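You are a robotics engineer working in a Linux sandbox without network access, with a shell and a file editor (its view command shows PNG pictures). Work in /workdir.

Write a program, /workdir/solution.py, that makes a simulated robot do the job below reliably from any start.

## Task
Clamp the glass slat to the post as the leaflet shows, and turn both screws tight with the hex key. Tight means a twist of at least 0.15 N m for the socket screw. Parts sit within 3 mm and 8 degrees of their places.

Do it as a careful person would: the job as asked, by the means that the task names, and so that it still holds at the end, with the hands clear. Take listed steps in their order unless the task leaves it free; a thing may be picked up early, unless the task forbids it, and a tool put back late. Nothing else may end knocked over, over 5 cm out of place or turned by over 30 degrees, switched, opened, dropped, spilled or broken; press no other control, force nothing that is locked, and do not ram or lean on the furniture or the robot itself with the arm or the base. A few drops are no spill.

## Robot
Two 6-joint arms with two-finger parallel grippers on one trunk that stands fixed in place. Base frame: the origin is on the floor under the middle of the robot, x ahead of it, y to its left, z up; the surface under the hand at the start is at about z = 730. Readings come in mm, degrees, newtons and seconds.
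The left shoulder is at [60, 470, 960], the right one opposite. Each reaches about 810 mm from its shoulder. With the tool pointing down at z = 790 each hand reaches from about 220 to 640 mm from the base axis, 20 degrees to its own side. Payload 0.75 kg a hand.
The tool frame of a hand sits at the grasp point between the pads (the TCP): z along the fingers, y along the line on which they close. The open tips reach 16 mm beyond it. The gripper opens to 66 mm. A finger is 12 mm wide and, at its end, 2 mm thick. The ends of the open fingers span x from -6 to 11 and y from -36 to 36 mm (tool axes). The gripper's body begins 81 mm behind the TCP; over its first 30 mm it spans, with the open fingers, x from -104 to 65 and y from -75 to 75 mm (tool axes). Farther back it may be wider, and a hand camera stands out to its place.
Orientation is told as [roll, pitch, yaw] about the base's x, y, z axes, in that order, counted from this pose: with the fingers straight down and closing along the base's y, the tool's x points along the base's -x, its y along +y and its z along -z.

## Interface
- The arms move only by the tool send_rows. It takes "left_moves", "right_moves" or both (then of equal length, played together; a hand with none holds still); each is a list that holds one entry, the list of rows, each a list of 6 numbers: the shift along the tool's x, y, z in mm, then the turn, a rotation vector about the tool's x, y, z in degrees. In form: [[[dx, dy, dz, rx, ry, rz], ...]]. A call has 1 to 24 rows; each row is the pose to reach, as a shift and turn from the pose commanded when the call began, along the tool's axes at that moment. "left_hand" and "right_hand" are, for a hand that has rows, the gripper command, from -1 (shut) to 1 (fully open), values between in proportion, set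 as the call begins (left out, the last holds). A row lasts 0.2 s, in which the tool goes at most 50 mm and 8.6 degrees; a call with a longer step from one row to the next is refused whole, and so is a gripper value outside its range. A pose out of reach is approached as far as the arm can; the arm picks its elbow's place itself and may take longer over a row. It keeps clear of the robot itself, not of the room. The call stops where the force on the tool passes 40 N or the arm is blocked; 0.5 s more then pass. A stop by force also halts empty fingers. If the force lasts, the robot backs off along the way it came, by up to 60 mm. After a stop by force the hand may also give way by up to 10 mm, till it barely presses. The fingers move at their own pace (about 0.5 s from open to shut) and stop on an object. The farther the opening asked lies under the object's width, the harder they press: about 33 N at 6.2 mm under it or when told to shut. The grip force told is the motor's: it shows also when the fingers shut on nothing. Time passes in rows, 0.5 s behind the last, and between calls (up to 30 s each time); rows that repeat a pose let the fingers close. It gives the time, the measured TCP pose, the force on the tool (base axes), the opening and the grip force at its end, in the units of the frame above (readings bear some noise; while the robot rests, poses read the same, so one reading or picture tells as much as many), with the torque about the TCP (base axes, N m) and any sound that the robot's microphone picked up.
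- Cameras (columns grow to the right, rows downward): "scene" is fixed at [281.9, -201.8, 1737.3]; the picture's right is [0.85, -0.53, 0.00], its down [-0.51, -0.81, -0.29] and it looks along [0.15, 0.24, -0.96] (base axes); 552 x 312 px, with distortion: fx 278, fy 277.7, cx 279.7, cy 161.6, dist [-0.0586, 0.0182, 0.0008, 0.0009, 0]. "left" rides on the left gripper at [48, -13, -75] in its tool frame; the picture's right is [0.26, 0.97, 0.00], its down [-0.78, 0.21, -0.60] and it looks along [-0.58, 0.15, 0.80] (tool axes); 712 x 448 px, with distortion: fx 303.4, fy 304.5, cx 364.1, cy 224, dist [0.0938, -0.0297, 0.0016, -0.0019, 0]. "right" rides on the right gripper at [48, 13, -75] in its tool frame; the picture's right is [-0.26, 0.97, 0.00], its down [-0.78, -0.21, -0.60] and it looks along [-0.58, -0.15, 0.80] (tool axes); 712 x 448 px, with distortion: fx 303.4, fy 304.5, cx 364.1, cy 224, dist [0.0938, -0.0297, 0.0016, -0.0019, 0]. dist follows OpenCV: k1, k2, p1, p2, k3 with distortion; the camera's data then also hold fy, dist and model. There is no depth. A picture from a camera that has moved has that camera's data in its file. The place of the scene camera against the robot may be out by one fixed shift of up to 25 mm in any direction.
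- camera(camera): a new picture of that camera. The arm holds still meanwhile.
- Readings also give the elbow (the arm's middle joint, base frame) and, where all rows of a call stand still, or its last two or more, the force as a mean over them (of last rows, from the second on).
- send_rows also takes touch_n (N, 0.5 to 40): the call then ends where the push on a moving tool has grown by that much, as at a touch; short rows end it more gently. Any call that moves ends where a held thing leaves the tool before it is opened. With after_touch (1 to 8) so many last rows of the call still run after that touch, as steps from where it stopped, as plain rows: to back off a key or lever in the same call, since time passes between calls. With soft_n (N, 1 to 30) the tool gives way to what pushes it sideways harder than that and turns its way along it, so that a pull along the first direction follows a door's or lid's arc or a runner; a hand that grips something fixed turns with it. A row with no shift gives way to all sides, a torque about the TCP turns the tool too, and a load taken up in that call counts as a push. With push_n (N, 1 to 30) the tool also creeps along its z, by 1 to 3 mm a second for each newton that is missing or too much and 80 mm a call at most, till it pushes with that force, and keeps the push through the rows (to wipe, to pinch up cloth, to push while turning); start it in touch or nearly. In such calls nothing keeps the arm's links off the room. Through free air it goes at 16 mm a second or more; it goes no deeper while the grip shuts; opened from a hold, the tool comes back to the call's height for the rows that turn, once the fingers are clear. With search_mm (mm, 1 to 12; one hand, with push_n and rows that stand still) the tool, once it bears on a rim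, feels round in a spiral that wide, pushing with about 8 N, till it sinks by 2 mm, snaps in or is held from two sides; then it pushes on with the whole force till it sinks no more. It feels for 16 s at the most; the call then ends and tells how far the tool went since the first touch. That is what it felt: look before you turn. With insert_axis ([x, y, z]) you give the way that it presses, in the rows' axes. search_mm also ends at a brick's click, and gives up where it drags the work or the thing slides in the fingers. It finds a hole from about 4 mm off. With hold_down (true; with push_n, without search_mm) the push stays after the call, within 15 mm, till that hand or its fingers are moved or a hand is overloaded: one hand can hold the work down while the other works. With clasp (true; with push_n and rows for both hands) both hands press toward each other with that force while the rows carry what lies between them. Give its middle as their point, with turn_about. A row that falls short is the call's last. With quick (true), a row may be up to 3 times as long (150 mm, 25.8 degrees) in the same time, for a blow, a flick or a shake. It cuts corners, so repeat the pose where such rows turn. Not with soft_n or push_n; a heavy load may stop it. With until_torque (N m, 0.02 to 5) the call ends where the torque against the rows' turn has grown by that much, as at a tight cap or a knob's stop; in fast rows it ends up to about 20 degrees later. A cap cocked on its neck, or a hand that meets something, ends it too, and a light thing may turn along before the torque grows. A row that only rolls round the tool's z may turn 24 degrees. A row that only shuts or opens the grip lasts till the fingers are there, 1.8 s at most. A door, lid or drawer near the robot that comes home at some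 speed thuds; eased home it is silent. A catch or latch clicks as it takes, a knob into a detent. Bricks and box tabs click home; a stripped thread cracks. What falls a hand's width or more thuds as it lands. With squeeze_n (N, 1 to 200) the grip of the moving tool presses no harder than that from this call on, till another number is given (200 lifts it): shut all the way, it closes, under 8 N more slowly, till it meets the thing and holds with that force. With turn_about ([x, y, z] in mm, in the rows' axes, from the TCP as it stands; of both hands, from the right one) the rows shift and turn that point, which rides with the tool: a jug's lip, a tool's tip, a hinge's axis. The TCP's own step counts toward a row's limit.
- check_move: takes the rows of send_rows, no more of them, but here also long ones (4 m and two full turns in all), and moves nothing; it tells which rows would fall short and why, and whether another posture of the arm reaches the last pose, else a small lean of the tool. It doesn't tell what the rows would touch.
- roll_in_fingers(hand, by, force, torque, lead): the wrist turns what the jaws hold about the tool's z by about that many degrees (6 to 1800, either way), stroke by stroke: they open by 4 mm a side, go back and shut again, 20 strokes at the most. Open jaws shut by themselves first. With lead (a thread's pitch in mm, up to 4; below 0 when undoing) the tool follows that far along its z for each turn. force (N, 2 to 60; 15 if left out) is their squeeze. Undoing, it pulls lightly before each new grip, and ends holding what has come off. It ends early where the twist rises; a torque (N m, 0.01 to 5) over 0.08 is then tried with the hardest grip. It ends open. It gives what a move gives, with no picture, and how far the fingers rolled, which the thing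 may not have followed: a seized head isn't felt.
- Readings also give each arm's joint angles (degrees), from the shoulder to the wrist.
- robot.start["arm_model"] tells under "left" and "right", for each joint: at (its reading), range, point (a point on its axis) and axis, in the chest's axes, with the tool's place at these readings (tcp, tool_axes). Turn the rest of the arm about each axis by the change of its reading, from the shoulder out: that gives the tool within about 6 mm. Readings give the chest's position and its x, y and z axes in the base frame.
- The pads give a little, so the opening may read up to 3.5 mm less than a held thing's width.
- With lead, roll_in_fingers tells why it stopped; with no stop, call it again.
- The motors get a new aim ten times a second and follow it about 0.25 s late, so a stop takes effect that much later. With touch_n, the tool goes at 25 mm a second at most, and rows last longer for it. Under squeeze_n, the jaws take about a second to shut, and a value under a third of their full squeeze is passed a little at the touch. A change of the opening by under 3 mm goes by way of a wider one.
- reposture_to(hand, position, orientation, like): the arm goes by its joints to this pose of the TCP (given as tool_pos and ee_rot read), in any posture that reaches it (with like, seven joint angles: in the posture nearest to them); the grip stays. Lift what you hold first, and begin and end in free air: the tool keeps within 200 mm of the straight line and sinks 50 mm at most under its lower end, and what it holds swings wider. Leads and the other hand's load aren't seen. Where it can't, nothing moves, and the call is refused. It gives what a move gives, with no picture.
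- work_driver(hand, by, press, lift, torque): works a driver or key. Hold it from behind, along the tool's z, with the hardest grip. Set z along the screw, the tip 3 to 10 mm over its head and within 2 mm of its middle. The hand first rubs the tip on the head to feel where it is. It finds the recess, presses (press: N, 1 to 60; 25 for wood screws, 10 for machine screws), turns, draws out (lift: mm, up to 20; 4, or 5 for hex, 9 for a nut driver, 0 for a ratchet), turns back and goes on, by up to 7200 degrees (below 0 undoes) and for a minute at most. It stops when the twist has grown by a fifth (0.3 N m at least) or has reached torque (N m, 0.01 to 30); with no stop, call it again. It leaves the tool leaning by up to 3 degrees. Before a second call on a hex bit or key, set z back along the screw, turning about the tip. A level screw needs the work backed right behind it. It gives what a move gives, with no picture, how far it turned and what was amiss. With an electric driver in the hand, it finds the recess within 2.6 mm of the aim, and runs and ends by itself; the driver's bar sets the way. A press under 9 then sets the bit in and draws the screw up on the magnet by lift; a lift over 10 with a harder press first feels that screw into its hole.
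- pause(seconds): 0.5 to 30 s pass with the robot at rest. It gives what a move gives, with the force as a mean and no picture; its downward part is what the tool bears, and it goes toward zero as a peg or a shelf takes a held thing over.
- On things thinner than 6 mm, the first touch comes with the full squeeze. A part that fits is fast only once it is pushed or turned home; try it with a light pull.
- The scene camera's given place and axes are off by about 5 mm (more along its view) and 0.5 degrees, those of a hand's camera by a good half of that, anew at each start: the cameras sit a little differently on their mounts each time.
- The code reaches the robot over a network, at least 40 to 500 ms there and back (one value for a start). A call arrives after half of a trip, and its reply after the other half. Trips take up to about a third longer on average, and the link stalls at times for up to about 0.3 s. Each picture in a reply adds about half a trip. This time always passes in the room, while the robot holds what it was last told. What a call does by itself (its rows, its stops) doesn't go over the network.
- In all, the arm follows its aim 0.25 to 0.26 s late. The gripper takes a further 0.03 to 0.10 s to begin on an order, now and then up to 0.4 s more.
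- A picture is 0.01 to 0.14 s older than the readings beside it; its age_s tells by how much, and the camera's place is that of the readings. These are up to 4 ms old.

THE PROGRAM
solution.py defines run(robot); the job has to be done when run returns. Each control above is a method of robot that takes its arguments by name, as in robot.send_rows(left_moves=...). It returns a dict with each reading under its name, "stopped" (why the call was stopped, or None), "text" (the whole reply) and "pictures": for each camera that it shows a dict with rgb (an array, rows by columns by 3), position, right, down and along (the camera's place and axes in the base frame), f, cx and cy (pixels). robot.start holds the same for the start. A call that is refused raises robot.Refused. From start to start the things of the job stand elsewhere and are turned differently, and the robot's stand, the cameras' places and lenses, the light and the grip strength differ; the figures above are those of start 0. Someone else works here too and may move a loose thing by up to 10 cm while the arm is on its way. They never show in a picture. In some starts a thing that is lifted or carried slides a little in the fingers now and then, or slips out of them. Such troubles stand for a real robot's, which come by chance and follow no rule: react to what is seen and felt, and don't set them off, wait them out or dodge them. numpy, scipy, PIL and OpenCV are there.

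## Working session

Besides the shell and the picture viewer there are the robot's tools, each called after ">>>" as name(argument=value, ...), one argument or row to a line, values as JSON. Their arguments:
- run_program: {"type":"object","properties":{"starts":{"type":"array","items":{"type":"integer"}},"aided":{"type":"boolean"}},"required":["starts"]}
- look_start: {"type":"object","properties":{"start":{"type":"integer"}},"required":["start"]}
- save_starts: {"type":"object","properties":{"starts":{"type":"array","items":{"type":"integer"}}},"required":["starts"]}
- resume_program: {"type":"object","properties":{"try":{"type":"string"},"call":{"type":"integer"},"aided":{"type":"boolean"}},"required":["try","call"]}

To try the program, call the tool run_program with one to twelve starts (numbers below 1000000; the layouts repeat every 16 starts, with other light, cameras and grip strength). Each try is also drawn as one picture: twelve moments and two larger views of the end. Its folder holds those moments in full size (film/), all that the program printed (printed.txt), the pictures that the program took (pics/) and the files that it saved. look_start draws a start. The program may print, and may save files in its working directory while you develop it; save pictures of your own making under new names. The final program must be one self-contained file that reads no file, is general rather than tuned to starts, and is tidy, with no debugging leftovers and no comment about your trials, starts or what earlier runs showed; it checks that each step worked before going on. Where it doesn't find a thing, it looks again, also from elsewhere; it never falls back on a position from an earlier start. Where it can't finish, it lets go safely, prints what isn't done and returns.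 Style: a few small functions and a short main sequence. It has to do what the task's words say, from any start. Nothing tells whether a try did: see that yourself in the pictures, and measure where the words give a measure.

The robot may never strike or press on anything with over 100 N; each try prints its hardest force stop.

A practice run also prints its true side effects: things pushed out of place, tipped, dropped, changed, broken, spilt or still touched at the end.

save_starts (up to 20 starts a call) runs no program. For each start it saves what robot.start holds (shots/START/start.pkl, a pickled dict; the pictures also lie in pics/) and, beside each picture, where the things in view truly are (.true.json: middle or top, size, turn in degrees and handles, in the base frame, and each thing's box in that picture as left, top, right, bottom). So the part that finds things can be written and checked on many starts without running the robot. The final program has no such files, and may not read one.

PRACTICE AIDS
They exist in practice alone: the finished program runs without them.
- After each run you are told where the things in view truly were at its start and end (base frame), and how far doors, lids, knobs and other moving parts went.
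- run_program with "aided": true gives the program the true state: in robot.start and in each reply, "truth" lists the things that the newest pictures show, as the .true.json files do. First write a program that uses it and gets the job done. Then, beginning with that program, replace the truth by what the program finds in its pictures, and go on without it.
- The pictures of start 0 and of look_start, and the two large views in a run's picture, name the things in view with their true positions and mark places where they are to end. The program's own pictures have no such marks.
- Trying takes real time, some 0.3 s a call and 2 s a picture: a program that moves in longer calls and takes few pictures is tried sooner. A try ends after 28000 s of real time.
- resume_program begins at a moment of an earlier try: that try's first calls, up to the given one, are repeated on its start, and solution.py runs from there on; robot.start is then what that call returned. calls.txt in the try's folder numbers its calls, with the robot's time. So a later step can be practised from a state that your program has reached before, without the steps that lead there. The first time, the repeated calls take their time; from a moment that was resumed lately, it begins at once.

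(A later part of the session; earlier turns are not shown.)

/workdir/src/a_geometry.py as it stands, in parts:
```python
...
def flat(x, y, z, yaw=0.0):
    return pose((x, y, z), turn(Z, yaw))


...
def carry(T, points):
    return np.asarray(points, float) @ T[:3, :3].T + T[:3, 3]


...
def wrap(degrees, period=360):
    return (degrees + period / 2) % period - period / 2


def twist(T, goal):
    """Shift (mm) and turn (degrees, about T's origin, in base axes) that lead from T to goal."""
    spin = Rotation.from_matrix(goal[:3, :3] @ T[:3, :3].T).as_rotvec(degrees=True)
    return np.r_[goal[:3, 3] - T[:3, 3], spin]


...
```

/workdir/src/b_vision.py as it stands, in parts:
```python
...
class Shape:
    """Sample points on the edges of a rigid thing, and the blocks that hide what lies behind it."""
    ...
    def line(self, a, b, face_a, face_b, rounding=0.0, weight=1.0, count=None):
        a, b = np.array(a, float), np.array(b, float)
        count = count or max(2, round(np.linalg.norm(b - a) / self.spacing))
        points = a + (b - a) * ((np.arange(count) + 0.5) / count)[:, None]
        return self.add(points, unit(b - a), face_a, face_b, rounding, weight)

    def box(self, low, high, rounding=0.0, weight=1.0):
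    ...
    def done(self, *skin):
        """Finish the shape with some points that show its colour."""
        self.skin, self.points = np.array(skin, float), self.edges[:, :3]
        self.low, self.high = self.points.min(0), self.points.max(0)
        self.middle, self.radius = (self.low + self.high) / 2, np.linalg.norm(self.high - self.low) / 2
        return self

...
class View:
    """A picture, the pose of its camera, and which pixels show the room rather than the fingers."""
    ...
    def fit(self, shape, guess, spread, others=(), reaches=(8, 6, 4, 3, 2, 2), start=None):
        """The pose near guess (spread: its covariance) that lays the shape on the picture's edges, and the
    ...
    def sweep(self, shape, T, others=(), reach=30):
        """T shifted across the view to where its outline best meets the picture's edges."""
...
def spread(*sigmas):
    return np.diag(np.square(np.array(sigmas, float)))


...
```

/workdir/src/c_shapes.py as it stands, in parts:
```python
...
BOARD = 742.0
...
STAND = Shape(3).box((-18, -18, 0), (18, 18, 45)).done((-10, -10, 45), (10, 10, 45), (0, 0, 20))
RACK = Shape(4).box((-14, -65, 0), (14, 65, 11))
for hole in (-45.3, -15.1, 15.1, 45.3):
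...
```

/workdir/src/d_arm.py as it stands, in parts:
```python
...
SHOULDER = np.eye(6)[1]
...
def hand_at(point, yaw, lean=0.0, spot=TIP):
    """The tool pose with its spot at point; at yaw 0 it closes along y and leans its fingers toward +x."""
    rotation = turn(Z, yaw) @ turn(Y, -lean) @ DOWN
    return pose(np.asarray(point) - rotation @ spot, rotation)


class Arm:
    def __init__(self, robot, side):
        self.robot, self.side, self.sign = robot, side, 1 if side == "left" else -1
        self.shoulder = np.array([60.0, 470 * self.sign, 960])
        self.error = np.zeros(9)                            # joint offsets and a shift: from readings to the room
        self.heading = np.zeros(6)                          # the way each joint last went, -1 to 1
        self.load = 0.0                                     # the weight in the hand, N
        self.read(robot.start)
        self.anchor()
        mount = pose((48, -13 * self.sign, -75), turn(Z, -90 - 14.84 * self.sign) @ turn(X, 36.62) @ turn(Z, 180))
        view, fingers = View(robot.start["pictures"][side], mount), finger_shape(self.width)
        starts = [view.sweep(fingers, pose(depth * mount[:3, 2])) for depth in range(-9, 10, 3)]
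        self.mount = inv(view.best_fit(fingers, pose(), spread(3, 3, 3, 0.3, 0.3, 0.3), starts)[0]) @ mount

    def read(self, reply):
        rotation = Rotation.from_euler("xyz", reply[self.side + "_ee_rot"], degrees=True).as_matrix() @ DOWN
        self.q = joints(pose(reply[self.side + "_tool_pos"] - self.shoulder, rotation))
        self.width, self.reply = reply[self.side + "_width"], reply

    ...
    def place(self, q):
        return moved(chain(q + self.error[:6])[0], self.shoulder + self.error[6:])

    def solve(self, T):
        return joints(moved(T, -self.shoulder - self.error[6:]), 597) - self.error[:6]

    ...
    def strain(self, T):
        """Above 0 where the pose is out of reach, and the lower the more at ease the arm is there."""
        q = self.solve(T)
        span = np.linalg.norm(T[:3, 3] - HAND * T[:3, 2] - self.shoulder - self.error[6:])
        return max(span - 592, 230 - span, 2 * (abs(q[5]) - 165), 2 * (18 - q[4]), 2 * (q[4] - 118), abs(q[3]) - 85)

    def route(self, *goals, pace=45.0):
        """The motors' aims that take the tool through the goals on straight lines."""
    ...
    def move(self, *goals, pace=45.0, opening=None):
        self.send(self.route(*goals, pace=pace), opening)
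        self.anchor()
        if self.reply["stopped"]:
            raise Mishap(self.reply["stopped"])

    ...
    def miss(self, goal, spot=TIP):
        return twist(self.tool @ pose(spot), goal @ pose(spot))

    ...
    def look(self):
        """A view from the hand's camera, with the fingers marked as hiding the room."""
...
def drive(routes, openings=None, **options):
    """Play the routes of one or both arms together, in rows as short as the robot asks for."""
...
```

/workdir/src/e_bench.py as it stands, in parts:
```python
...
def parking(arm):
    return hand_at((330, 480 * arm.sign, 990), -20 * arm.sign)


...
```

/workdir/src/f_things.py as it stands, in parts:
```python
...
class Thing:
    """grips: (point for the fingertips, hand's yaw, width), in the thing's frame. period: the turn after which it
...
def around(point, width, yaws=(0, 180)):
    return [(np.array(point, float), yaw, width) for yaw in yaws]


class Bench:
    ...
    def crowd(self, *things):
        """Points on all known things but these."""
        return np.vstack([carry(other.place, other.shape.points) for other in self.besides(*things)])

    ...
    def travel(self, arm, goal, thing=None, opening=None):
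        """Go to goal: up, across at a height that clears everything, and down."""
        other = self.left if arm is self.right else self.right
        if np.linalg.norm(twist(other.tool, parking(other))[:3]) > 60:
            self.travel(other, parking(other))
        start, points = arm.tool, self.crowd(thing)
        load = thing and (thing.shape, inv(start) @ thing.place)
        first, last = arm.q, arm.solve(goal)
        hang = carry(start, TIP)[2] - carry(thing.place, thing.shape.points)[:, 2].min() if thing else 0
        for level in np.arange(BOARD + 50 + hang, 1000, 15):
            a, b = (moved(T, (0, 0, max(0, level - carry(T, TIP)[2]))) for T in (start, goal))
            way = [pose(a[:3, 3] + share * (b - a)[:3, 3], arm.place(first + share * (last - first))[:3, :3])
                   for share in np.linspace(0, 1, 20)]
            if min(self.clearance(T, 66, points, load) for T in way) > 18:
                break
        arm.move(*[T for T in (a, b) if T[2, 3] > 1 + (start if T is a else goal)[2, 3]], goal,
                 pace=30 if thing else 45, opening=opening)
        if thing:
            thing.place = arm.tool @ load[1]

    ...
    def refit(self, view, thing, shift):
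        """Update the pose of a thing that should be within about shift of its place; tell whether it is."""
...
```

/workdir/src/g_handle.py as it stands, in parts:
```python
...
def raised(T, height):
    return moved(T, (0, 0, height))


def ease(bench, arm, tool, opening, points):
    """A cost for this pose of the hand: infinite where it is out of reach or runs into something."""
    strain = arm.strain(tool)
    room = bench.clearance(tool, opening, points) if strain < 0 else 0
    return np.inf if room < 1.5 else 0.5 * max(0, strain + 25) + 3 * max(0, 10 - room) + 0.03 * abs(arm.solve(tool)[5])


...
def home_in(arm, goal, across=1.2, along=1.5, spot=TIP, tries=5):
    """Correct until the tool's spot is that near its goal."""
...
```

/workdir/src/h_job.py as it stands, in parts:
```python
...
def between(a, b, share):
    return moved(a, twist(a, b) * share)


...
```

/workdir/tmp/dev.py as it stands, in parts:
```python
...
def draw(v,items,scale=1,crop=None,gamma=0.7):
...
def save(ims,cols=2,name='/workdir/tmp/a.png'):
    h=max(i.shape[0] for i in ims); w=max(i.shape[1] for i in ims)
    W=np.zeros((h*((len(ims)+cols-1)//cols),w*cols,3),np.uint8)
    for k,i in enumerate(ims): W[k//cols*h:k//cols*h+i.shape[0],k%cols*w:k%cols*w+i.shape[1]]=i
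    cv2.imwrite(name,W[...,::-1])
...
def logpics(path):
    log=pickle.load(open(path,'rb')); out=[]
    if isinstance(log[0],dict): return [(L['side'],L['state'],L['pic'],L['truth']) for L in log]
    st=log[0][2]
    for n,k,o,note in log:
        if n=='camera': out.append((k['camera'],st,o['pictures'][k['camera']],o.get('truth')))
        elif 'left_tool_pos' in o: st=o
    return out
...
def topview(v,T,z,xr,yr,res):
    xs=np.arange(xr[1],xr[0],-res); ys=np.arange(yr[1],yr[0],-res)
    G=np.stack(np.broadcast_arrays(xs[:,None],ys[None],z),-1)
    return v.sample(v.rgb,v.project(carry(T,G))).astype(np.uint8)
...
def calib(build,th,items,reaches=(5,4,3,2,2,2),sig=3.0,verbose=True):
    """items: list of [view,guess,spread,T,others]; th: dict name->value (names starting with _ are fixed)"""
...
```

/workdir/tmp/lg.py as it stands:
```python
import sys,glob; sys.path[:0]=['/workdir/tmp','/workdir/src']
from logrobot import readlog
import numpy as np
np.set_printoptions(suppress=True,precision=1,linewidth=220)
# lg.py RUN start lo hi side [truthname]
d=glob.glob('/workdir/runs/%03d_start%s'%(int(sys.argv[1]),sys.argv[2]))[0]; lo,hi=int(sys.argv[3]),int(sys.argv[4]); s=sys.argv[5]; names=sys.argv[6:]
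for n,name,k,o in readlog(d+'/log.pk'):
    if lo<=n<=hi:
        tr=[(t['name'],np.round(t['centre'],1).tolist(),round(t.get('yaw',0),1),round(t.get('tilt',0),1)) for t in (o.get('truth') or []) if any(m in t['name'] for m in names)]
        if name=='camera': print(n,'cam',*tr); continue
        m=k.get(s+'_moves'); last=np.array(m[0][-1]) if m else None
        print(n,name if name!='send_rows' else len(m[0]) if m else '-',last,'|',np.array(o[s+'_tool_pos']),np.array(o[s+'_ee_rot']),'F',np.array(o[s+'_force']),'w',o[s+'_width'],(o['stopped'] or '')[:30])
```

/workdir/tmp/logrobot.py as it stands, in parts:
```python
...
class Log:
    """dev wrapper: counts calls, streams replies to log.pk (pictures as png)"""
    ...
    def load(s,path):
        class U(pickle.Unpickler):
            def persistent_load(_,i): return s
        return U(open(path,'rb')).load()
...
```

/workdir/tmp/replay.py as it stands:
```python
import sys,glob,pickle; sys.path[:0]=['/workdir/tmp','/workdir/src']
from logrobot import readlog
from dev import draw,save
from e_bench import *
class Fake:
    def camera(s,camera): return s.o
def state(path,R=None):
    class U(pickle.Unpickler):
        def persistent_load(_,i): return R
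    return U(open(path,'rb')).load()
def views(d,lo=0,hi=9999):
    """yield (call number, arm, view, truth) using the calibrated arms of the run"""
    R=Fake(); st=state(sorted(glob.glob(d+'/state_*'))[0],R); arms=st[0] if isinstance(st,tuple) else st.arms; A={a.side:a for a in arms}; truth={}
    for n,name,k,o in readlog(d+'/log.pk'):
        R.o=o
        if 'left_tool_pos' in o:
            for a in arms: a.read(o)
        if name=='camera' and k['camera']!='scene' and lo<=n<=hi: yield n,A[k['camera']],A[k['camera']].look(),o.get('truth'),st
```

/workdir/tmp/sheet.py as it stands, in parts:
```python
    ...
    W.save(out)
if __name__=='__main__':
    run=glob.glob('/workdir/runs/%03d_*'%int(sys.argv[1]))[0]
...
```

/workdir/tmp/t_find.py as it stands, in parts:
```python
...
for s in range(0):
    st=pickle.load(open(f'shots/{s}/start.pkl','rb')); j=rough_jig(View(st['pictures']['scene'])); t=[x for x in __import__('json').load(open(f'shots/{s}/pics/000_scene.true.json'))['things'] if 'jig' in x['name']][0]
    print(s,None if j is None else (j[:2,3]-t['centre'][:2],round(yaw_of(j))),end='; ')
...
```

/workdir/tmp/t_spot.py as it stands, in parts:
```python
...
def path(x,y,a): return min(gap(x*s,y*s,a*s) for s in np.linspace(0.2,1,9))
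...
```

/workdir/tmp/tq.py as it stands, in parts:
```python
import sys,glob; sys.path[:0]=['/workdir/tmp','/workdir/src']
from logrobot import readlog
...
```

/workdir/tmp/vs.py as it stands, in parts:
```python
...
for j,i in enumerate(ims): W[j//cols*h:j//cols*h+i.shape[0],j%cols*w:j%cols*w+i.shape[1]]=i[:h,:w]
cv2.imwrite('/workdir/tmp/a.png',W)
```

```bash
cd /workdir; cat runs/018_start12/dbg.txt | cut -c1-150
```

```text
[205] up lever 424 z 835.3 dq [-9.23, 2.73] lag [-3.31, -0.45, 0.03] [5.8, 5.9, -9.7] [0.24, -0.05, -0.06]
[206] in lever 377 z 837.3 dq [-7.67, 12.61] lag [-2.97, -0.31, -0.2] [6.6, 7.2, -8.3] [-0.01, 0.22, -0.04]
[207] z lever 375 z 869.0 dq [-3.79, -1.57] lag [-2.53, -1.64, 0.02] [0.1, -0.1, -11.3] [0.21, -0.07, -0.04]
[208] z lever 377 z 840.6 dq [3.17, 1.77] lag [-0.44, -0.52, -0.1] [0.8, 2.3, -2.5] [-0.09, 0.2, 0.01]
[209] z lever 377 z 868.3 dq [-2.89, -2.03] lag [-2.8, -1.39, 0.21] [-0.4, -0.3, -11.2] [0.19, -0.09, 0.01]
[210] z lever 377 z 841.1 dq [2.85, 1.97] lag [-0.4, -0.46, -0.21] [1.8, 1.2, -2.4] [-0.09, 0.2, 0.0]
[211] out lever 426 z 840.0 dq [7.57, -12.54] lag [-0.43, -1.72, 0.25] [-5.7, -7.1, -4.8] [0.15, -0.11, 0.0]
[212]   up lever 426 z 855.7 dq [-1.37, -1.23] lag [-3.16, -1.64, 0.45] [0.5, -0.7, -12.4] [0.19, -0.05, -0.02]
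[213]   down lever 429 z 839.5 dq [1.74, 0.71] lag [-0.8, -0.23, -0.23] [1.7, 1.4, -1.8] [-0.12, 0.17, 0.0]
[214] out lever 446 z 837.4 dq [3.14, -5.04] lag [-0.77, -1.71, 0.63] [-6.9, -8.1, -5.2] [0.1, -0.13, -0.02]
[215]   up lever 447 z 855.8 dq [-1.47, -1.52] lag [-3.38, -1.35, 0.24] [0.5, -1.1, -11.5] [0.23, -0.04, -0.07]
[216]   down lever 446 z 837.4 dq [1.63, 1.23] lag [-0.93, -0.36, -0.4] [1.4, 0.5, -2.9] [-0.09, 0.18, -0.04]
[217] out lever 467 z 837.6 dq [3.23, -5.84] lag [-0.87, -1.47, 0.37] [-7.0, -7.1, -5.8] [0.17, -0.12, -0.01]
[218]   up lever 467 z 853.2 dq [-1.02, -1.55] lag [-3.91, -1.09, 0.05] [0.8, -0.4, -12.2] [0.15, -0.13, -0.01]
[219]   down lever 466 z 838.7 dq [0.86, 1.6] lag [-0.71, -0.46, -0.48] [0.1, -0.6, -3.2] [-0.03, 0.15, -0.03]
[220] out lever 488 z 838.3 dq [3.74, -6.71] lag [-0.97, -1.11, -0.09] [-8.4, -9.1, -6.1] [0.16, -0.11, -0.01]
[221]   up lever 487 z 853.6 dq [-1.24, -0.98] lag [-3.77, -1.35, 0.27] [0.3, 0.3, -11.4] [0.24, -0.07, -0.04]
[222]   down lever 487 z 838.9 dq [1.0, 1.27] lag [-0.73, -0.34, -0.53] [1.0, 2.1, -2.2] [-0.11, 0.18, 0.0]
[223] out lever 507 z 837.5 dq [3.97, -7.03] lag [-0.98, -1.23, -0.2] [-8.3, -8.7, -5.3] [0.18, -0.15, -0.02]
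[224]   up lever 507 z 852.2 dq [-1.01, -1.16] lag [-3.98, -1.36, 0.24] [-0.7, -1.2, -11.5] [0.24, -0.05, -0.08]
[225]   down lever 509 z 840.8 dq [0.52, 1.37] lag [-0.97, -0.38, -0.11] [2.4, 2.4, -2.7] [0.01, 0.22, 0.01]
[226] out lever 526 z 836.8 dq [4.1, -6.82] lag [-0.53, -2.23, 0.7] [-9.2, -10.7, -6.2] [0.18, -0.07, -0.02]
[227]   up lever 527 z 852.1 dq [-0.49, -2.17] lag [-4.0, -1.45, 0.22] [-0.6, -0.9, -10.7] [0.22, -0.07, -0.04]
[228]   down lever 530 z 842.8 dq [0.31, 1.28] lag [-1.11, -0.27, -0.22] [1.6, 2.0, -2.9] [-0.12, 0.23, 0.02]
[229] out lever 546 z 835.3 dq [4.98, -7.9] lag [-0.71, -2.17, 0.74] [-11.1, -11.1, -5.7] [0.23, -0.02, 0.0]
[230]   up lever 546 z 850.7 dq [-0.44, -2.21] lag [-4.15, -1.55, 0.16] [-0.2, -1.5, -11.3] [0.23, -0.06, -0.01]
[231]   down lever 550 z 843.4 dq [0.07, 1.28] lag [-2.54, -0.19, -0.43] [6.4, 7.2, -4.9] [-0.12, 0.13, -0.03]
[232] out lever 567 z 835.0 dq [6.29, -10.44] lag [-1.07, -1.51, 0.13] [-11.4, -12.4, -6.5] [0.24, -0.03, -0.03]
[233]   up lever 566 z 847.1 dq [-0.05, -2.24] lag [-4.72, -1.26, -0.01] [13.9, 14.4, -9.5] [-0.08, 0.16, 0.02]
[234]   down lever 566 z 835.0 dq [-0.1, 2.53] lag [-3.65, -0.74, -0.33] [12.6, 12.8, -6.9] [-0.06, 0.25, -0.03]
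[235] out lever 586 z 834.6 dq [7.35, -14.33] lag [-0.32, -3.04, 0.98] [-14.0, -14.8, -6.6] [0.15, -0.11, -0.07]
[236]   up lever 582 z 840.3 dq [0.32, -1.68] lag [-5.09, -1.87, 0.41] [17.1, 18.9, -10.1] [-0.17, 0.16, 0.01]
[237]   down lever 588 z 834.6 dq [-0.23, 1.5] lag [-3.23, -2.86, 0.87] [9.6, 10.6, -7.4] [-0.08, 0.21, 0.03]
[238]   ! send_rows stopped in row 4 (right hand): the force on the tool passed its limit at 40 N (the readings are from after the stop); the commande
[238] back lever 569 z 799.1 dq [-0.81, 8.57] lag [-3.1, 0.16, -0.28] [-12.5, -13.3, -4.4] [0.02, -0.16, -0.01]
```

```bash
cd /workdir
cat > tmp/layouts.py <<'E'
import sys,glob,json; sys.path[:0]=['/workdir/tmp','/workdir/src']
from c_shapes import *
def truth(s):
    out={}
    for f in sorted(glob.glob(f'/workdir/shots/{s}/pics/*.true.json')):
        d=json.load(open(f)); L=d if isinstance(d,list) else d.get('things',d)
        for t in L:
            c=t.get('centre') or t.get('middle')
            out[(t['name'],round(c[0]),round(c[1]))]=t
    return list(out.values())
if __name__=='__main__':
    W=np.full((4*330,4*400,3),255,np.uint8)
    for s in range(16):
        T=truth(s); im=np.full((330,400,3),255,np.uint8); k=.36
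        P=lambda p:(int(200-(p[1]+20)*k),int(325-(p[0]-0)*k*1.0))
        j=[t for t in T if 'jig' in t['name']][0]['centre']
        def rect(M,lo,hi,col,th=1): cv2.polylines(im,[np.int32([P(carry(M,(x,y,0))) for x,y in ((lo[0],lo[1]),(hi[0],lo[1]),(hi[0],hi[1]),(lo[0],hi[1]))])],True,col,th)
        J=flat(j[0],j[1],0); rect(J,(-270,-430),(130,430),(180,180,180)); rect(J,(-85,-145),(85,145),(0,100,255),2); rect(J,(-210,-331),(-182,-201),(0,150,150)); rect(J,(-28,-268),(8,-232),(0,150,150)); rect(J,(-230,186),(-20,244),(0,180,0))
        for sg in (1,-1):
            for r,c in ((500,(255,150,150)),(590,(200,200,255))): cv2.circle(im,P((60,470*sg)),int(r*k),c)
        for t in T:
            c=t['centre']; n=t['name']
            if 'post' in n and 'clamp' in n:
                M=flat(c[0],c[1],0,t['yaw']+90)@flat(29,0,0); rect(M,(-20,-115),(20,115),(0,0,0),2); rect(M,(-78,40),(-20,84),(0,0,0)); rect(M,(-78,-84),(-20,-40),(0,0,0))
                m=M[:2,3]; print(s,'jig',j[:2],'tube',m.round(),'yaw',round(wrap(t['yaw']+90)),'lever R',round(np.hypot(m[0]-60,m[1]+470)),'L',round(np.hypot(m[0]-60,m[1]-470)))
            if 'pin' in n: cv2.circle(im,P(c),3,(0,190,220),-1)
            if 'screw' in n: cv2.circle(im,P(c),3,(0,0,0),-1)
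            if 'cover' in n: rect(flat(c[0],c[1],0,t['yaw']+90),(-28,-22),(28,22),(90,90,90))
            if 'pad' in n: rect(flat(c[0],c[1],0,t['yaw']+90),(-15,-20),(15,20),(0,0,0))
        cv2.putText(im,str(s),(5,20),0,.7,(0,0,255),2); W[s//4*330:s//4*330+330,s%4*400:s%4*400+400]=im
    cv2.imwrite('/workdir/tmp/a.png',np.vstack([W[i*330:i*330+270] for i in range(4)]))
E
python tmp/layouts.py
```

```text
0 jig [533.0, 10.0] tube [381.  10.] yaw 0 lever R 577 L 561
1 jig [533.0, -40.0] tube [381. -40.] yaw 0 lever R 537 L 603
2 jig [533.0, -40.0] tube [307. -60.] yaw -167 lever R 479 L 584
3 jig [583.0, 10.0] tube [431.  10.] yaw 0 lever R 607 L 591
4 jig [583.0, -90.0] tube [412. -79.] yaw -10 lever R 526 L 652
5 jig [583.0, 10.0] tube [431.  10.] yaw 0 lever R 607 L 591
6 jig [583.0, 60.0] tube [370.   2.] yaw 166 lever R 565 L 561
7 jig [533.0, -40.0] tube [381. -40.] yaw 0 lever R 537 L 603
8 jig [583.0, 10.0] tube [431.  10.] yaw 0 lever R 607 L 591
9 jig [583.0, -40.0] tube [388. -70.] yaw 173 lever R 517 L 632
10 jig [533.0, -40.0] tube [381. -40.] yaw 0 lever R 537 L 603
11 jig [583.0, -90.0] tube [431. -90.] yaw 0 lever R 531 L 672
12 jig [583.0, -90.0] tube [384. -36.] yaw 176 lever R 542 L 601
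13 jig [583.0, -40.0] tube [431. -40.] yaw 0 lever R 568 L 631
14 jig [583.0, 10.0] tube [431.  10.] yaw 0 lever R 607 L 591
15 jig [533.0, -140.0] tube [ 320. -169.] yaw -176 lever R 398 L 690
```

View /workdir/tmp/a.png

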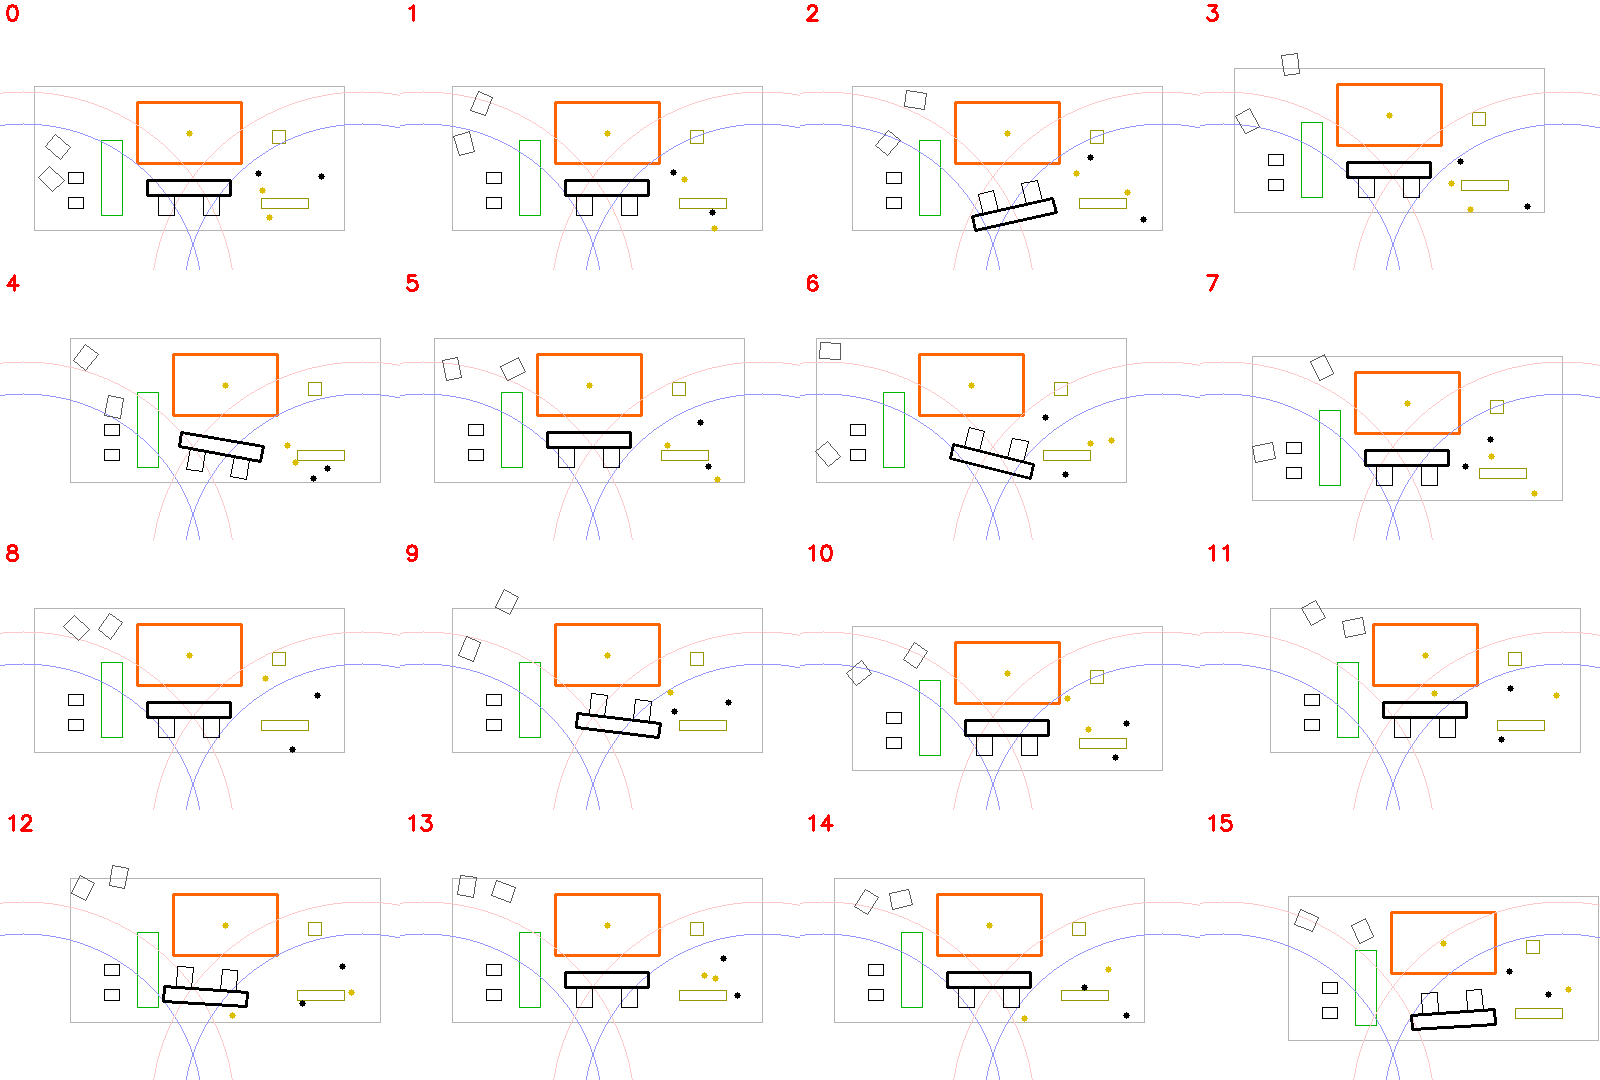

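```bash
cd /workdir; grep -A1 -E "find (glass|pad|rack|key)" runs/015_start6/dbg.txt | cut -c1-90 | head -20; python - <<'E'
import sys,pickle; sys.path[:0]=['/workdir/tmp','/workdir/src']
from dev import *
from c_shapes import *
ims=[]
for s in (0,6,15):
    st=pickle.load(open(f'shots/{s}/start.pkl','rb')); v=View(st['pictures']['scene'])
    im=topview(v,np.eye(4),730,(-100,1000),(-900,1300),2.2).copy()
    for y in range(-800,1300,200): cv2.line(im,(int((1300-y)/2.2),0),(int((1300-y)/2.2),8),(255,0,0)); cv2.putText(im,str(y),(int((1300-y)/2.2),20),0,.4,(255,0,0))
    for x in range(0,1000,100): cv2.line(im,(0,int((1000-x)/2.2)),(1000,int((1000-x)/2.2)),(0,0,255) if x in(200,300) else (90,90,90)) if x in (200,300) else None; cv2.putText(im,str(x),(0,int((1000-x)/2.2)),0,.4,(255,0,0))
    ims.append(im)
save(ims,1)
E
```

```text
[30] find key's stand 0 0.72 [ 570.3 -190.6  741.5]
[32]   close 0.7 (array([ 570.5 , -190.05,  740.75]), 90, 0)
[34] find key 0 0.73 [ 568.92 -191.52  743.74]
[36]   close 0.73 (array([ 568.69, -194.53,  744.47]), 2, 0)
[38] find rack 0 0.88 [ 386.53 -207.84  742.28]
[40]   close 0.87 (array([ 385.25, -208.63,  742.92]), 0, 0)
--
[83] find glass 0 0.82 [455.31 274.88 754.69]
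[85]   close 0.68 (array([456.27, 274.58, 754.75]), 90, 0)
[87] find pad 0 0.93 [385.95 373.67 749.5 ]
[89]   close 0.9 (array([386.11, 374.34, 749.77]), 180, 0)
[91] find pad 0 0.93 [455.93 374.32 749.54]
[93]   close 0.9 (array([455.12, 374.96, 749.4 ]), 180, 0)
```

View /workdir/tmp/a.png

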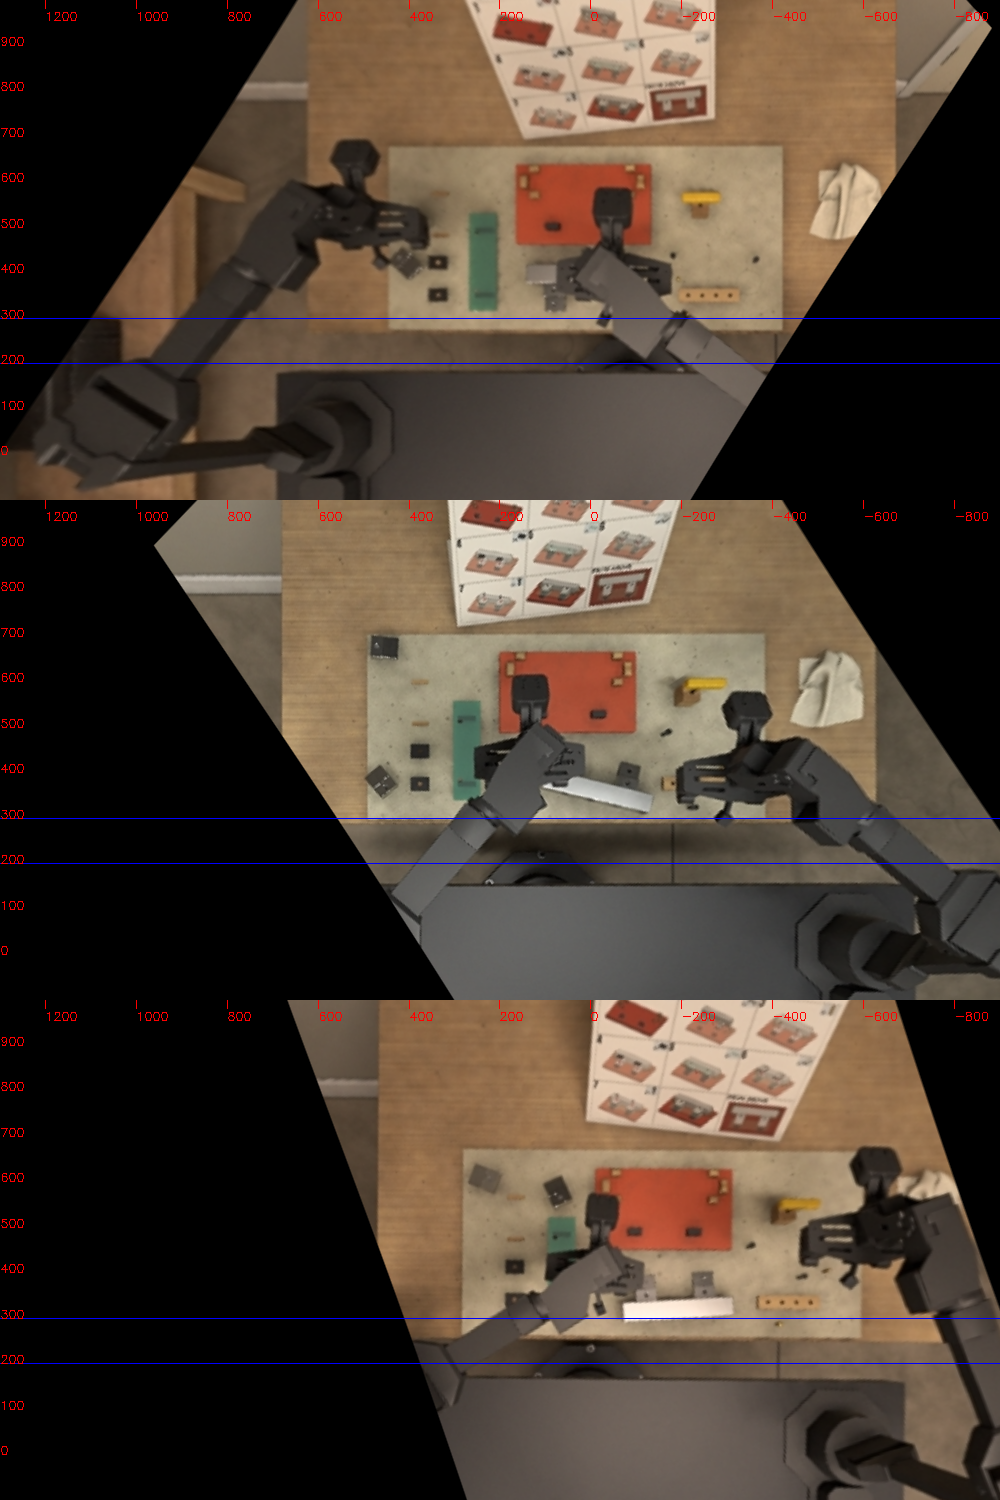

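```bash
cd /workdir; cat > tmp/an14.py <<'E'
import sys; sys.path[:0]=['/workdir/tmp','/workdir/src']
from replay import *
from dev import topview
from h_job import *
ims=[];tv=[]
for n,arm,v,tr,b in views('runs/015_start6',83,99):
    if n in (87,89,93,97):
        ims.append(draw(v,[],1))
        im=topview(v,b.home,8,(-240,60),(170,440),.6).copy()
        for x in range(-240,60,20): cv2.putText(im,str(x),(0,int((60-x)/.6)+4),0,.35,(255,0,0))
        for y in range(180,440,20): cv2.putText(im,str(y),(int((440-y)/.6)-10,495),0,.3,(255,0,0))
        tv.append(im)
A=np.vstack([np.hstack(ims[:2]),np.hstack(ims[2:])]); B=np.hstack(tv[:3]); B=np.pad(B,((0,0),(0,A.shape[1]-B.shape[1]),(0,0)))
cv2.imwrite('tmp/a.png',np.vstack([A,B])[...,::-1])
E
python tmp/an14.py
```

```text
(no output)
```

View /workdir/tmp/a.png

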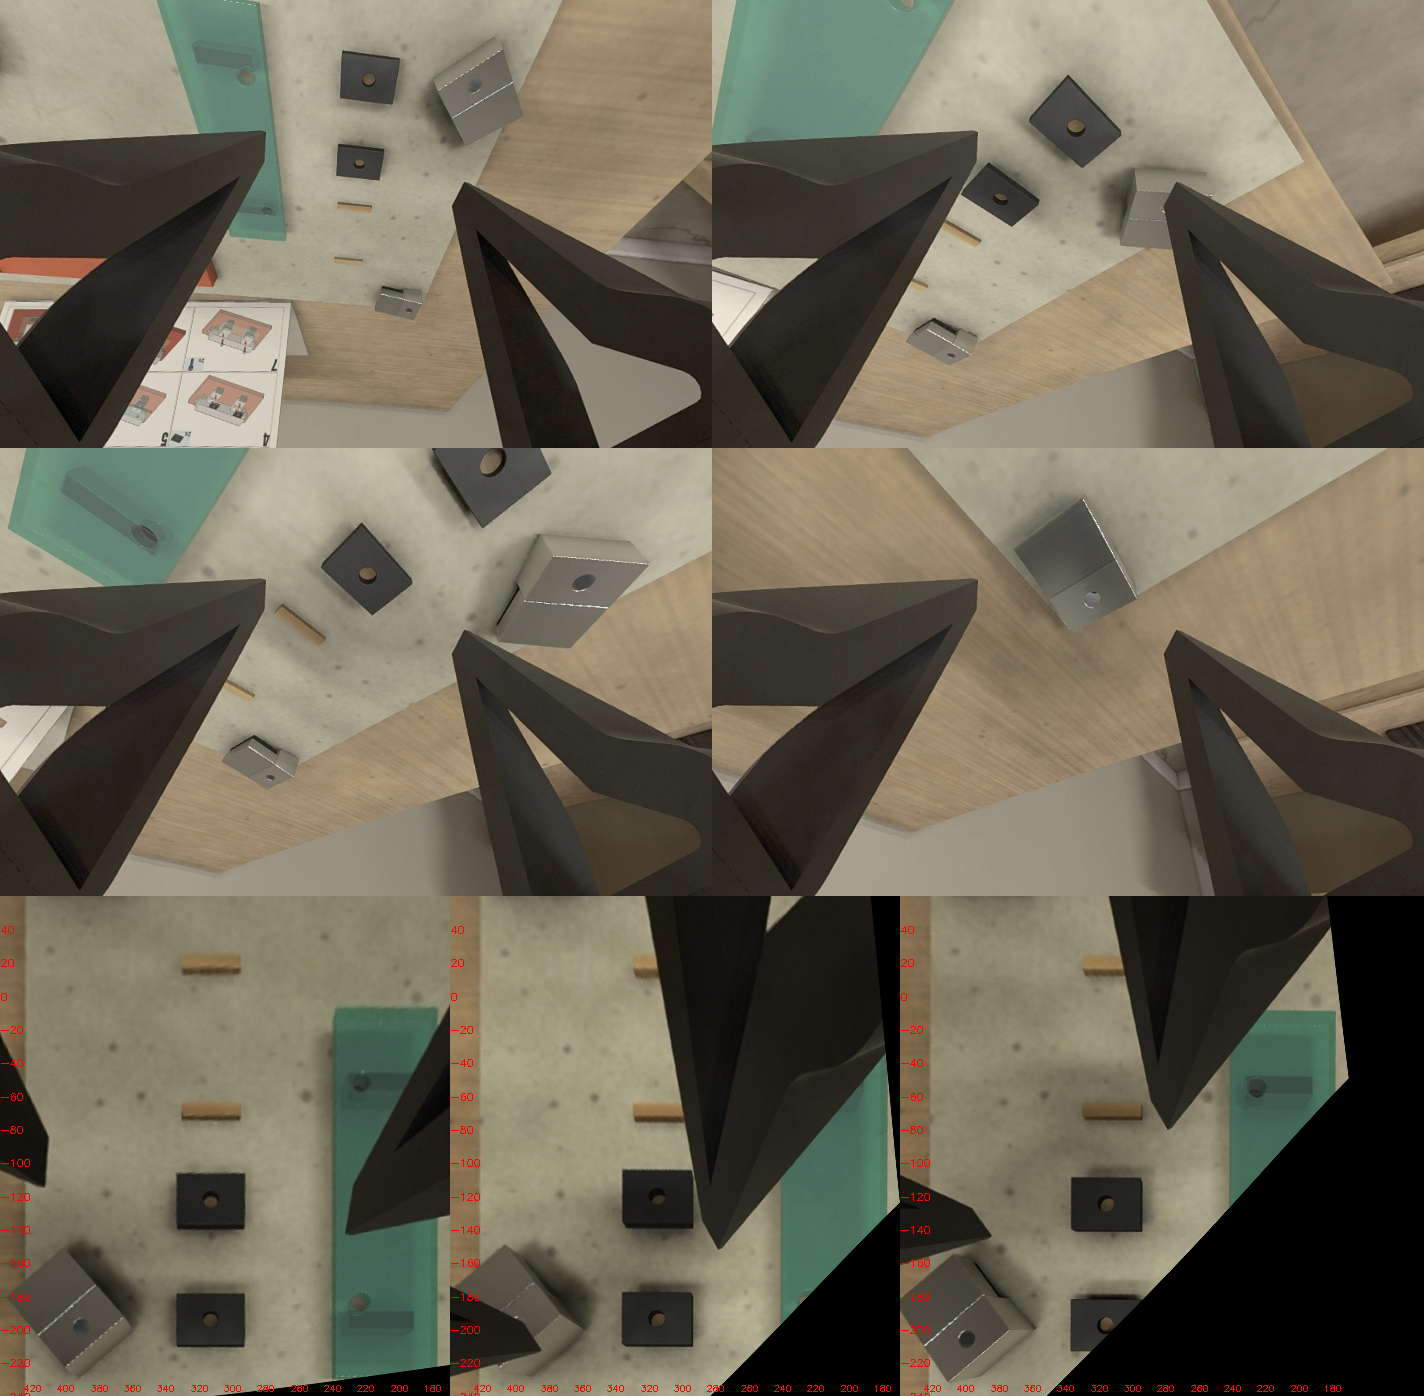

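```bash
cd /workdir; cat > tmp/an15.py <<'E'
import sys; sys.path[:0]=['/workdir/tmp','/workdir/src']
from replay import *
from dev import calib
from h_job import *
def build(t): return Shape(2).box((-t['a'],-t['b'],0),(t['a'],t['b'],t['h']))
items=[]
for st,lo,hi in ((6,83,101),(12,100,167),(3,100,156)):
  for n,arm,v,tr,b in views(f'runs/015_start{st}',lo,hi):
    if arm.side!='left': continue
    for x in (-67,21):
        G=b.home@flat(x,313,0); S=build(dict(a=3.5,b=17,h=5))
        if np.linalg.norm(G[:3,3]-v.camera[:3,3])>270: continue
        T,q=v.fit(S,G,spread(3,3,1,.3,.3,1),start=v.sweep(S,G,reach=10))
        if q>.6: items.append([v,G,spread(3,3,1,.3,.3,1),T,()]); print(st,n,round(q,2),(inv(b.home)@T)[:3,3])
calib(build,dict(a=3.5,b=17,h=5),items,reaches=(3,2,2,2))
E
python tmp/an15.py | tail -14
```

```text
12 131 0.72 [-63.05 315.88   0.24]
12 133 0.66 [ 28.12 314.18   0.61]
12 139 0.65 [ 21.08 312.33   0.06]
12 145 0.67 [-63.12 315.73   0.22]
3 103 0.77 [ 20.65 317.43  -0.35]
3 109 0.65 [ 22.76 315.1    0.15]
3 117 0.71 [-68.   313.41   0.13]
3 121 0.62 [-65.91 314.45   0.06]
3 131 0.76 [-66.08 315.67   0.22]
3 135 0.63 [-67.77 316.58  -0.29]
3 135 0.68 [ 20.6  316.89  -0.38]
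3 141 0.7 [ 23.   316.8    0.19]
3 151 0.64 [-68.3  315.87  -0.15]
{'a': 3.82, 'b': 17.74, 'h': 3.81} median 0.178 sd [0.03 0.09 0.14]
```

```bash
cd /workdir
python - <<'E'
p='/workdir/src/c_shapes.py'; s=open(p).read()
s=s.replace('''RACK = Shape(4)''','''RIDGE = Shape(2).box((-3.9, -17.8, 0), (3.9, 17.8, 4)).done((0, -10, 4), (0, 0, 4), (0, 10, 4))
RACK = Shape(4)''')
open(p,'w').write(s)
p='/workdir/src/f_things.py'; s=open(p).read()
s=s.replace('''        if np.linalg.norm(twist(other.tool, parking(other))[:3]) > 60:''','''        if not other.busy and np.linalg.norm(twist(other.tool, parking(other))[:3]) > 60:''')
open(p,'w').write(s)
p='/workdir/src/d_arm.py'; s=open(p).read()
s=s.replace('''        self.load = 0.0                                     # the weight in the hand, N
''','''        self.load, self.busy = 0.0, False                   # the weight in the hand (N), and whether it holds on
''')
open(p,'w').write(s)
E
cat > solution.py <<'E'
import sys,time; sys.path[:0]=['/workdir/tmp','/workdir/src']
from h_job import *
from logrobot import Log
def hold_board(bench, arm, holds, motion):
    options = []
    for hold in holds:
        points = bench.crowd(hold)
        for point, yaw, width in hold.grips:
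            for lean in (0, 10, 20):
                tool = hold.place @ hand_at(point, yaw, lean)
                if arm.strain(motion @ tool) < 0:
                    options.append((ease(bench, arm, tool, width + 18, points) + lean + 0.03*abs(arm.solve(motion@tool)[5]), hold, tool, width))
    cost, hold, tool, width = min(options, key=lambda one: one[0])
    dbg(arm.side,cost,tool[:3,3],arm.solve(tool),arm.solve(motion@tool))
    grip=inv(hold.place)@tool
    bench.travel(arm, raised(tool, 60), opening=width+18)
    for shift,h in ((3,15),(1.2,3)):
        bench.refit(arm.look(),hold,shift); arm.move(raised(hold.place@grip,h),pace=8)
    home_in(arm,raised(hold.place@grip,2),2,2)
    arm.shift(1.2*SHOULDER); dbg('pressed',arm.miss(hold.place@grip),arm.reply[arm.side+'_force'])
    arm.grip(0,squeeze_n=200); dbg('width',arm.width,arm.miss(hold.place@grip)); arm.busy=True
def run(robot):
    robot=Log(robot,167); b=robot.load('/workdir/runs/015_start12/state_0167_found.pkl')
    for a in b.arms: a.load=0; a.busy=False
    b.rack.grips=[g for y in (-50,-25,0,25,50) for g in around((0,y,1),28,(90,270))]
    ridges=[Thing('ridge',RIDGE,is_wood,[(x,315)],around((0,0,0),8,(90,270)),180) for x in (-67,21)]
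    for r in ridges: r.place=b.home@flat(*r.haunts[0],0)
    goal=flat(450,290,BOARD); M=goal@inv(b.home)
    hold_board(b,b.left,ridges,M); hold_board(b,b.right,[b.rack],M)
    T0={a:a.tool for a in b.arms}
    def slide(goals,extra=None):
        drive({a:[aim+1.0*SHOULDER for aim in a.route(goals[a],pace=8)] for a in b.arms})
        for a in b.arms: dbg(a.side,'miss',a.miss(goals[a]),'w',a.width,'F',a.reply[a.side+'_force'],'lag',a.aim-a.q)
    for share in (.1,.3,.6,1):
        B=between(b.home,goal,share)@inv(b.home); slide({a:B@T0[a] for a in b.arms})
        b.left.look()
    b.right.look()
    for share in (.5,0):
        B=between(b.home,goal,share)@inv(b.home); slide({a:B@T0[a] for a in b.arms})
    b.left.look(); b.right.look()
E
```

```text
(no output)
```

>>> resume_program(
  try="015_start12",
  call=167,
  aided=true,
)

```text
start 12: the program ran to its end; ended at 393 s after 29 calls; force stops 0; side effects: glass board is still touched; picture: runs/019_start12/film.png
truly, at the start (base frame, mm): clamp post middle [413.0, -38.0, 762.0], turned 86.0 degrees; glass slat middle [458.0, 125.0, 758.0], turned 0.0 degrees; safety pin middle [333.0, -111.0, 754.0], turned -5.0 degrees; rubber pad middle [388.0, 225.0, 753.0], turned -90.0 degrees; clamp cover middle [716.0, 206.0, 749.0], turned 80.0 degrees; safety pin middle [397.0, -442.0, 754.0], turned 96.0 degrees; rubber pad middle [458.0, 225.0, 753.0], turned -90.0 degrees; clamp cover middle [685.0, 304.0, 751.0], turned 63.0 degrees; socket screw middle [467.0, -417.0, 759.0], turned 28.0 degrees; socket screw middle [364.0, -306.0, 759.0], turned -176.0 degrees; cream job board middle [513.0, -90.0, 758.0], turned -90.0 degrees; hex key middle [573.0, -340.0, 796.0],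 turned -90.0 degrees; clamping jig middle [583.0, -90.0, 759.0], turned -90.0 degrees
truly, at the end (base frame, mm): clamp post middle [417.0, -47.0, 762.0], turned 86.0 degrees; glass slat middle [461.0, 116.0, 758.0], turned 0.0 degrees; rubber pad middle [390.0, 216.0, 753.0], turned -90.0 degrees; clamp cover middle [736.0, 336.0, 739.0], turned 4.0 degrees; rubber pad middle [460.0, 216.0, 753.0], turned -90.0 degrees; clamp cover middle [683.0, 301.0, 751.0], turned 83.0 degrees; socket screw middle [475.0, -426.0, 759.0], turned 29.0 degrees; socket screw middle [371.0, -315.0, 759.0], turned -176.0 degrees; hex key middle [580.0, -349.0, 796.0], turned -90.0 degrees; cream job board middle [518.0, -98.0, 758.0], turned -90.0 degrees; clamping jig middle [588.0, -98.0, 759.0], turned -90.0 degrees; cloth middle [602.0, -661.0, 741.0]
```

```bash
cd /workdir; cat runs/019_start12/dbg.txt | cut -c1-170;  python tmp/lg.py 19 12 180 240 right jig board | grep cam
```

```text
[167] left 5.3 [527.1 210.4 757.2] [-29.3  51.2  68.1   3.9  64.4  62.9] [ 22.3  25.4 121.2   3.9  37.1 113.7]
[169] refit ridge 0.7 [ 3.1  0.7  0.8 -0.   0.   0.2]
[171] refit ridge 0.63 [-0.06  0.82  0.52 -0.06  0.01 -0.42]
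[174] pressed [-0.56  0.23 -0.7   0.15 -0.25 -0.17] [-8.6, 4.9, 11.3]
[175] width 7.8 [-0.74  0.62 -0.68  0.06 -0.15 -0.17]
[175] right 2.5 [ 389.27 -366.64  760.07] [ 17.49  24.57 121.59   3.55  33.72 -67.12] [ 68.99  50.04  69.16   3.51  60.72 -16.29]
[177] refit rack 0.85 [ 0.19 -1.13  0.04  0.07  0.02  0.13]
[179] refit rack 0.8 [-0.72  1.19 -0.26  0.15  0.02  0.09]
[181] pressed [ 1.71 -0.51  0.87  0.33 -0.18  0.27] [-0.1, 1.1, 12.3]
[182] width 27.8 [ 0.19 -0.57  0.8   0.16  0.04  0.17]
[183] left miss [-0.96 14.03  0.16  0.6   0.9  -0.15] w 7.8 F [15.5, -14.9, -3.8] lag [ 1.49 -2.23  1.26  0.32  0.29  1.61]
[183] right miss [-5.42 14.46 -0.42  0.93 -0.05 -0.32] w 27.8 F [-3.1, -19.2, 19.3] lag [ 2.21  0.81 -0.27  1.48 -0.63  1.32]
[185] left miss [-2.25 13.79 -0.53  0.73  0.78 -0.21] w 7.8 F [11.1, -10.8, -4.4] lag [ 1.53 -1.74  1.08  0.79  0.21  1.4 ]
[185] right miss [-7.31 14.56 -0.79  1.08  0.18 -0.62] w 27.8 F [-2.2, -21.0, 20.5] lag [ 2.14  1.04 -0.99  1.86 -0.18  1.45]
[187] left miss [-4.37 13.6  -1.42  0.6   1.07 -0.32] w 7.8 F [14.3, -11.5, -1.0] lag [ 1.86 -1.    0.58  1.01  0.49  1.59]
[187] right miss [-11.69  14.38  -1.05   1.43   0.14  -0.71] w 27.8 F [-3.1, -24.7, 21.8] lag [ 2.14  0.97 -0.93  1.63 -0.8   1.86]
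[189] left miss [-12.01  32.21  -1.78   0.42   0.81  -0.29] w 7.8 F [6.0, -15.6, -1.1] lag [ 5.35  0.13 -0.64  1.36  0.71  4.72]
[189] right miss [-21.37  33.21  -0.75   1.76   0.63  -0.73] w 27.8 F [-0.5, -23.8, 15.9] lag [ 3.23  3.9  -7.28  1.73  2.16  3.2 ]
[192] left miss [-2.19  6.83 -0.99 -0.98 -0.89 -0.57] w 7.8 F [-15.5, 11.4, 18.6] lag [ 1.15  0.03  1.06 -1.   -1.79  2.54]
[192] right miss [-6.97  8.26 -0.88 -1.49  0.35 -0.7 ] w 27.8 F [5.7, 21.1, -0.2] lag [ 1.79 -0.28 -1.33 -1.1   1.73  3.44]
[194] left miss [-2.06  8.09  0.39 -1.5  -1.13 -0.55] w 7.8 F [-20.1, 15.3, 14.8] lag [ 0.76 -1.94  4.35 -0.93 -3.99  1.6 ]
[194] right miss [-7.59 10.48 -0.48 -0.7   0.38 -0.69] w 27.8 F [-2.4, 14.5, -4.6] lag [ 2.2  -0.9   0.67 -1.24  0.13  3.74]
184 cam ('cream job board', [502.0, -65.0, 758.0], -90.0, 0) ('clamping jig', [572.0, -65.0, 759.0], -90.0, 0)
186 cam ('cream job board', [474.0, 13.0, 758.0], -90.0, 0) ('clamping jig', [544.0, 13.0, 759.0], -90.0, 0)
188 cam ('cream job board', [433.0, 130.0, 758.0], -89.0, 0) ('clamping jig', [503.0, 131.0, 759.0], -89.0, 0)
190 cam ('cream job board', [383.0, 267.0, 758.0], -89.0, 0) ('clamping jig', [454.0, 269.0, 759.0], -89.0, 0)
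191 cam ('cream job board', [383.0, 268.0, 758.0], -89.0, 0) ('clamping jig', [454.0, 269.0, 759.0], -89.0, 0)
195 cam ('cream job board', [518.0, -98.0, 758.0], -90.0, 0) ('clamping jig', [588.0, -98.0, 759.0], -90.0, 0)
196 cam ('cream job board', [518.0, -98.0, 758.0], -90.0, 0) ('clamping jig', [588.0, -98.0, 759.0], -90.0, 0)
```

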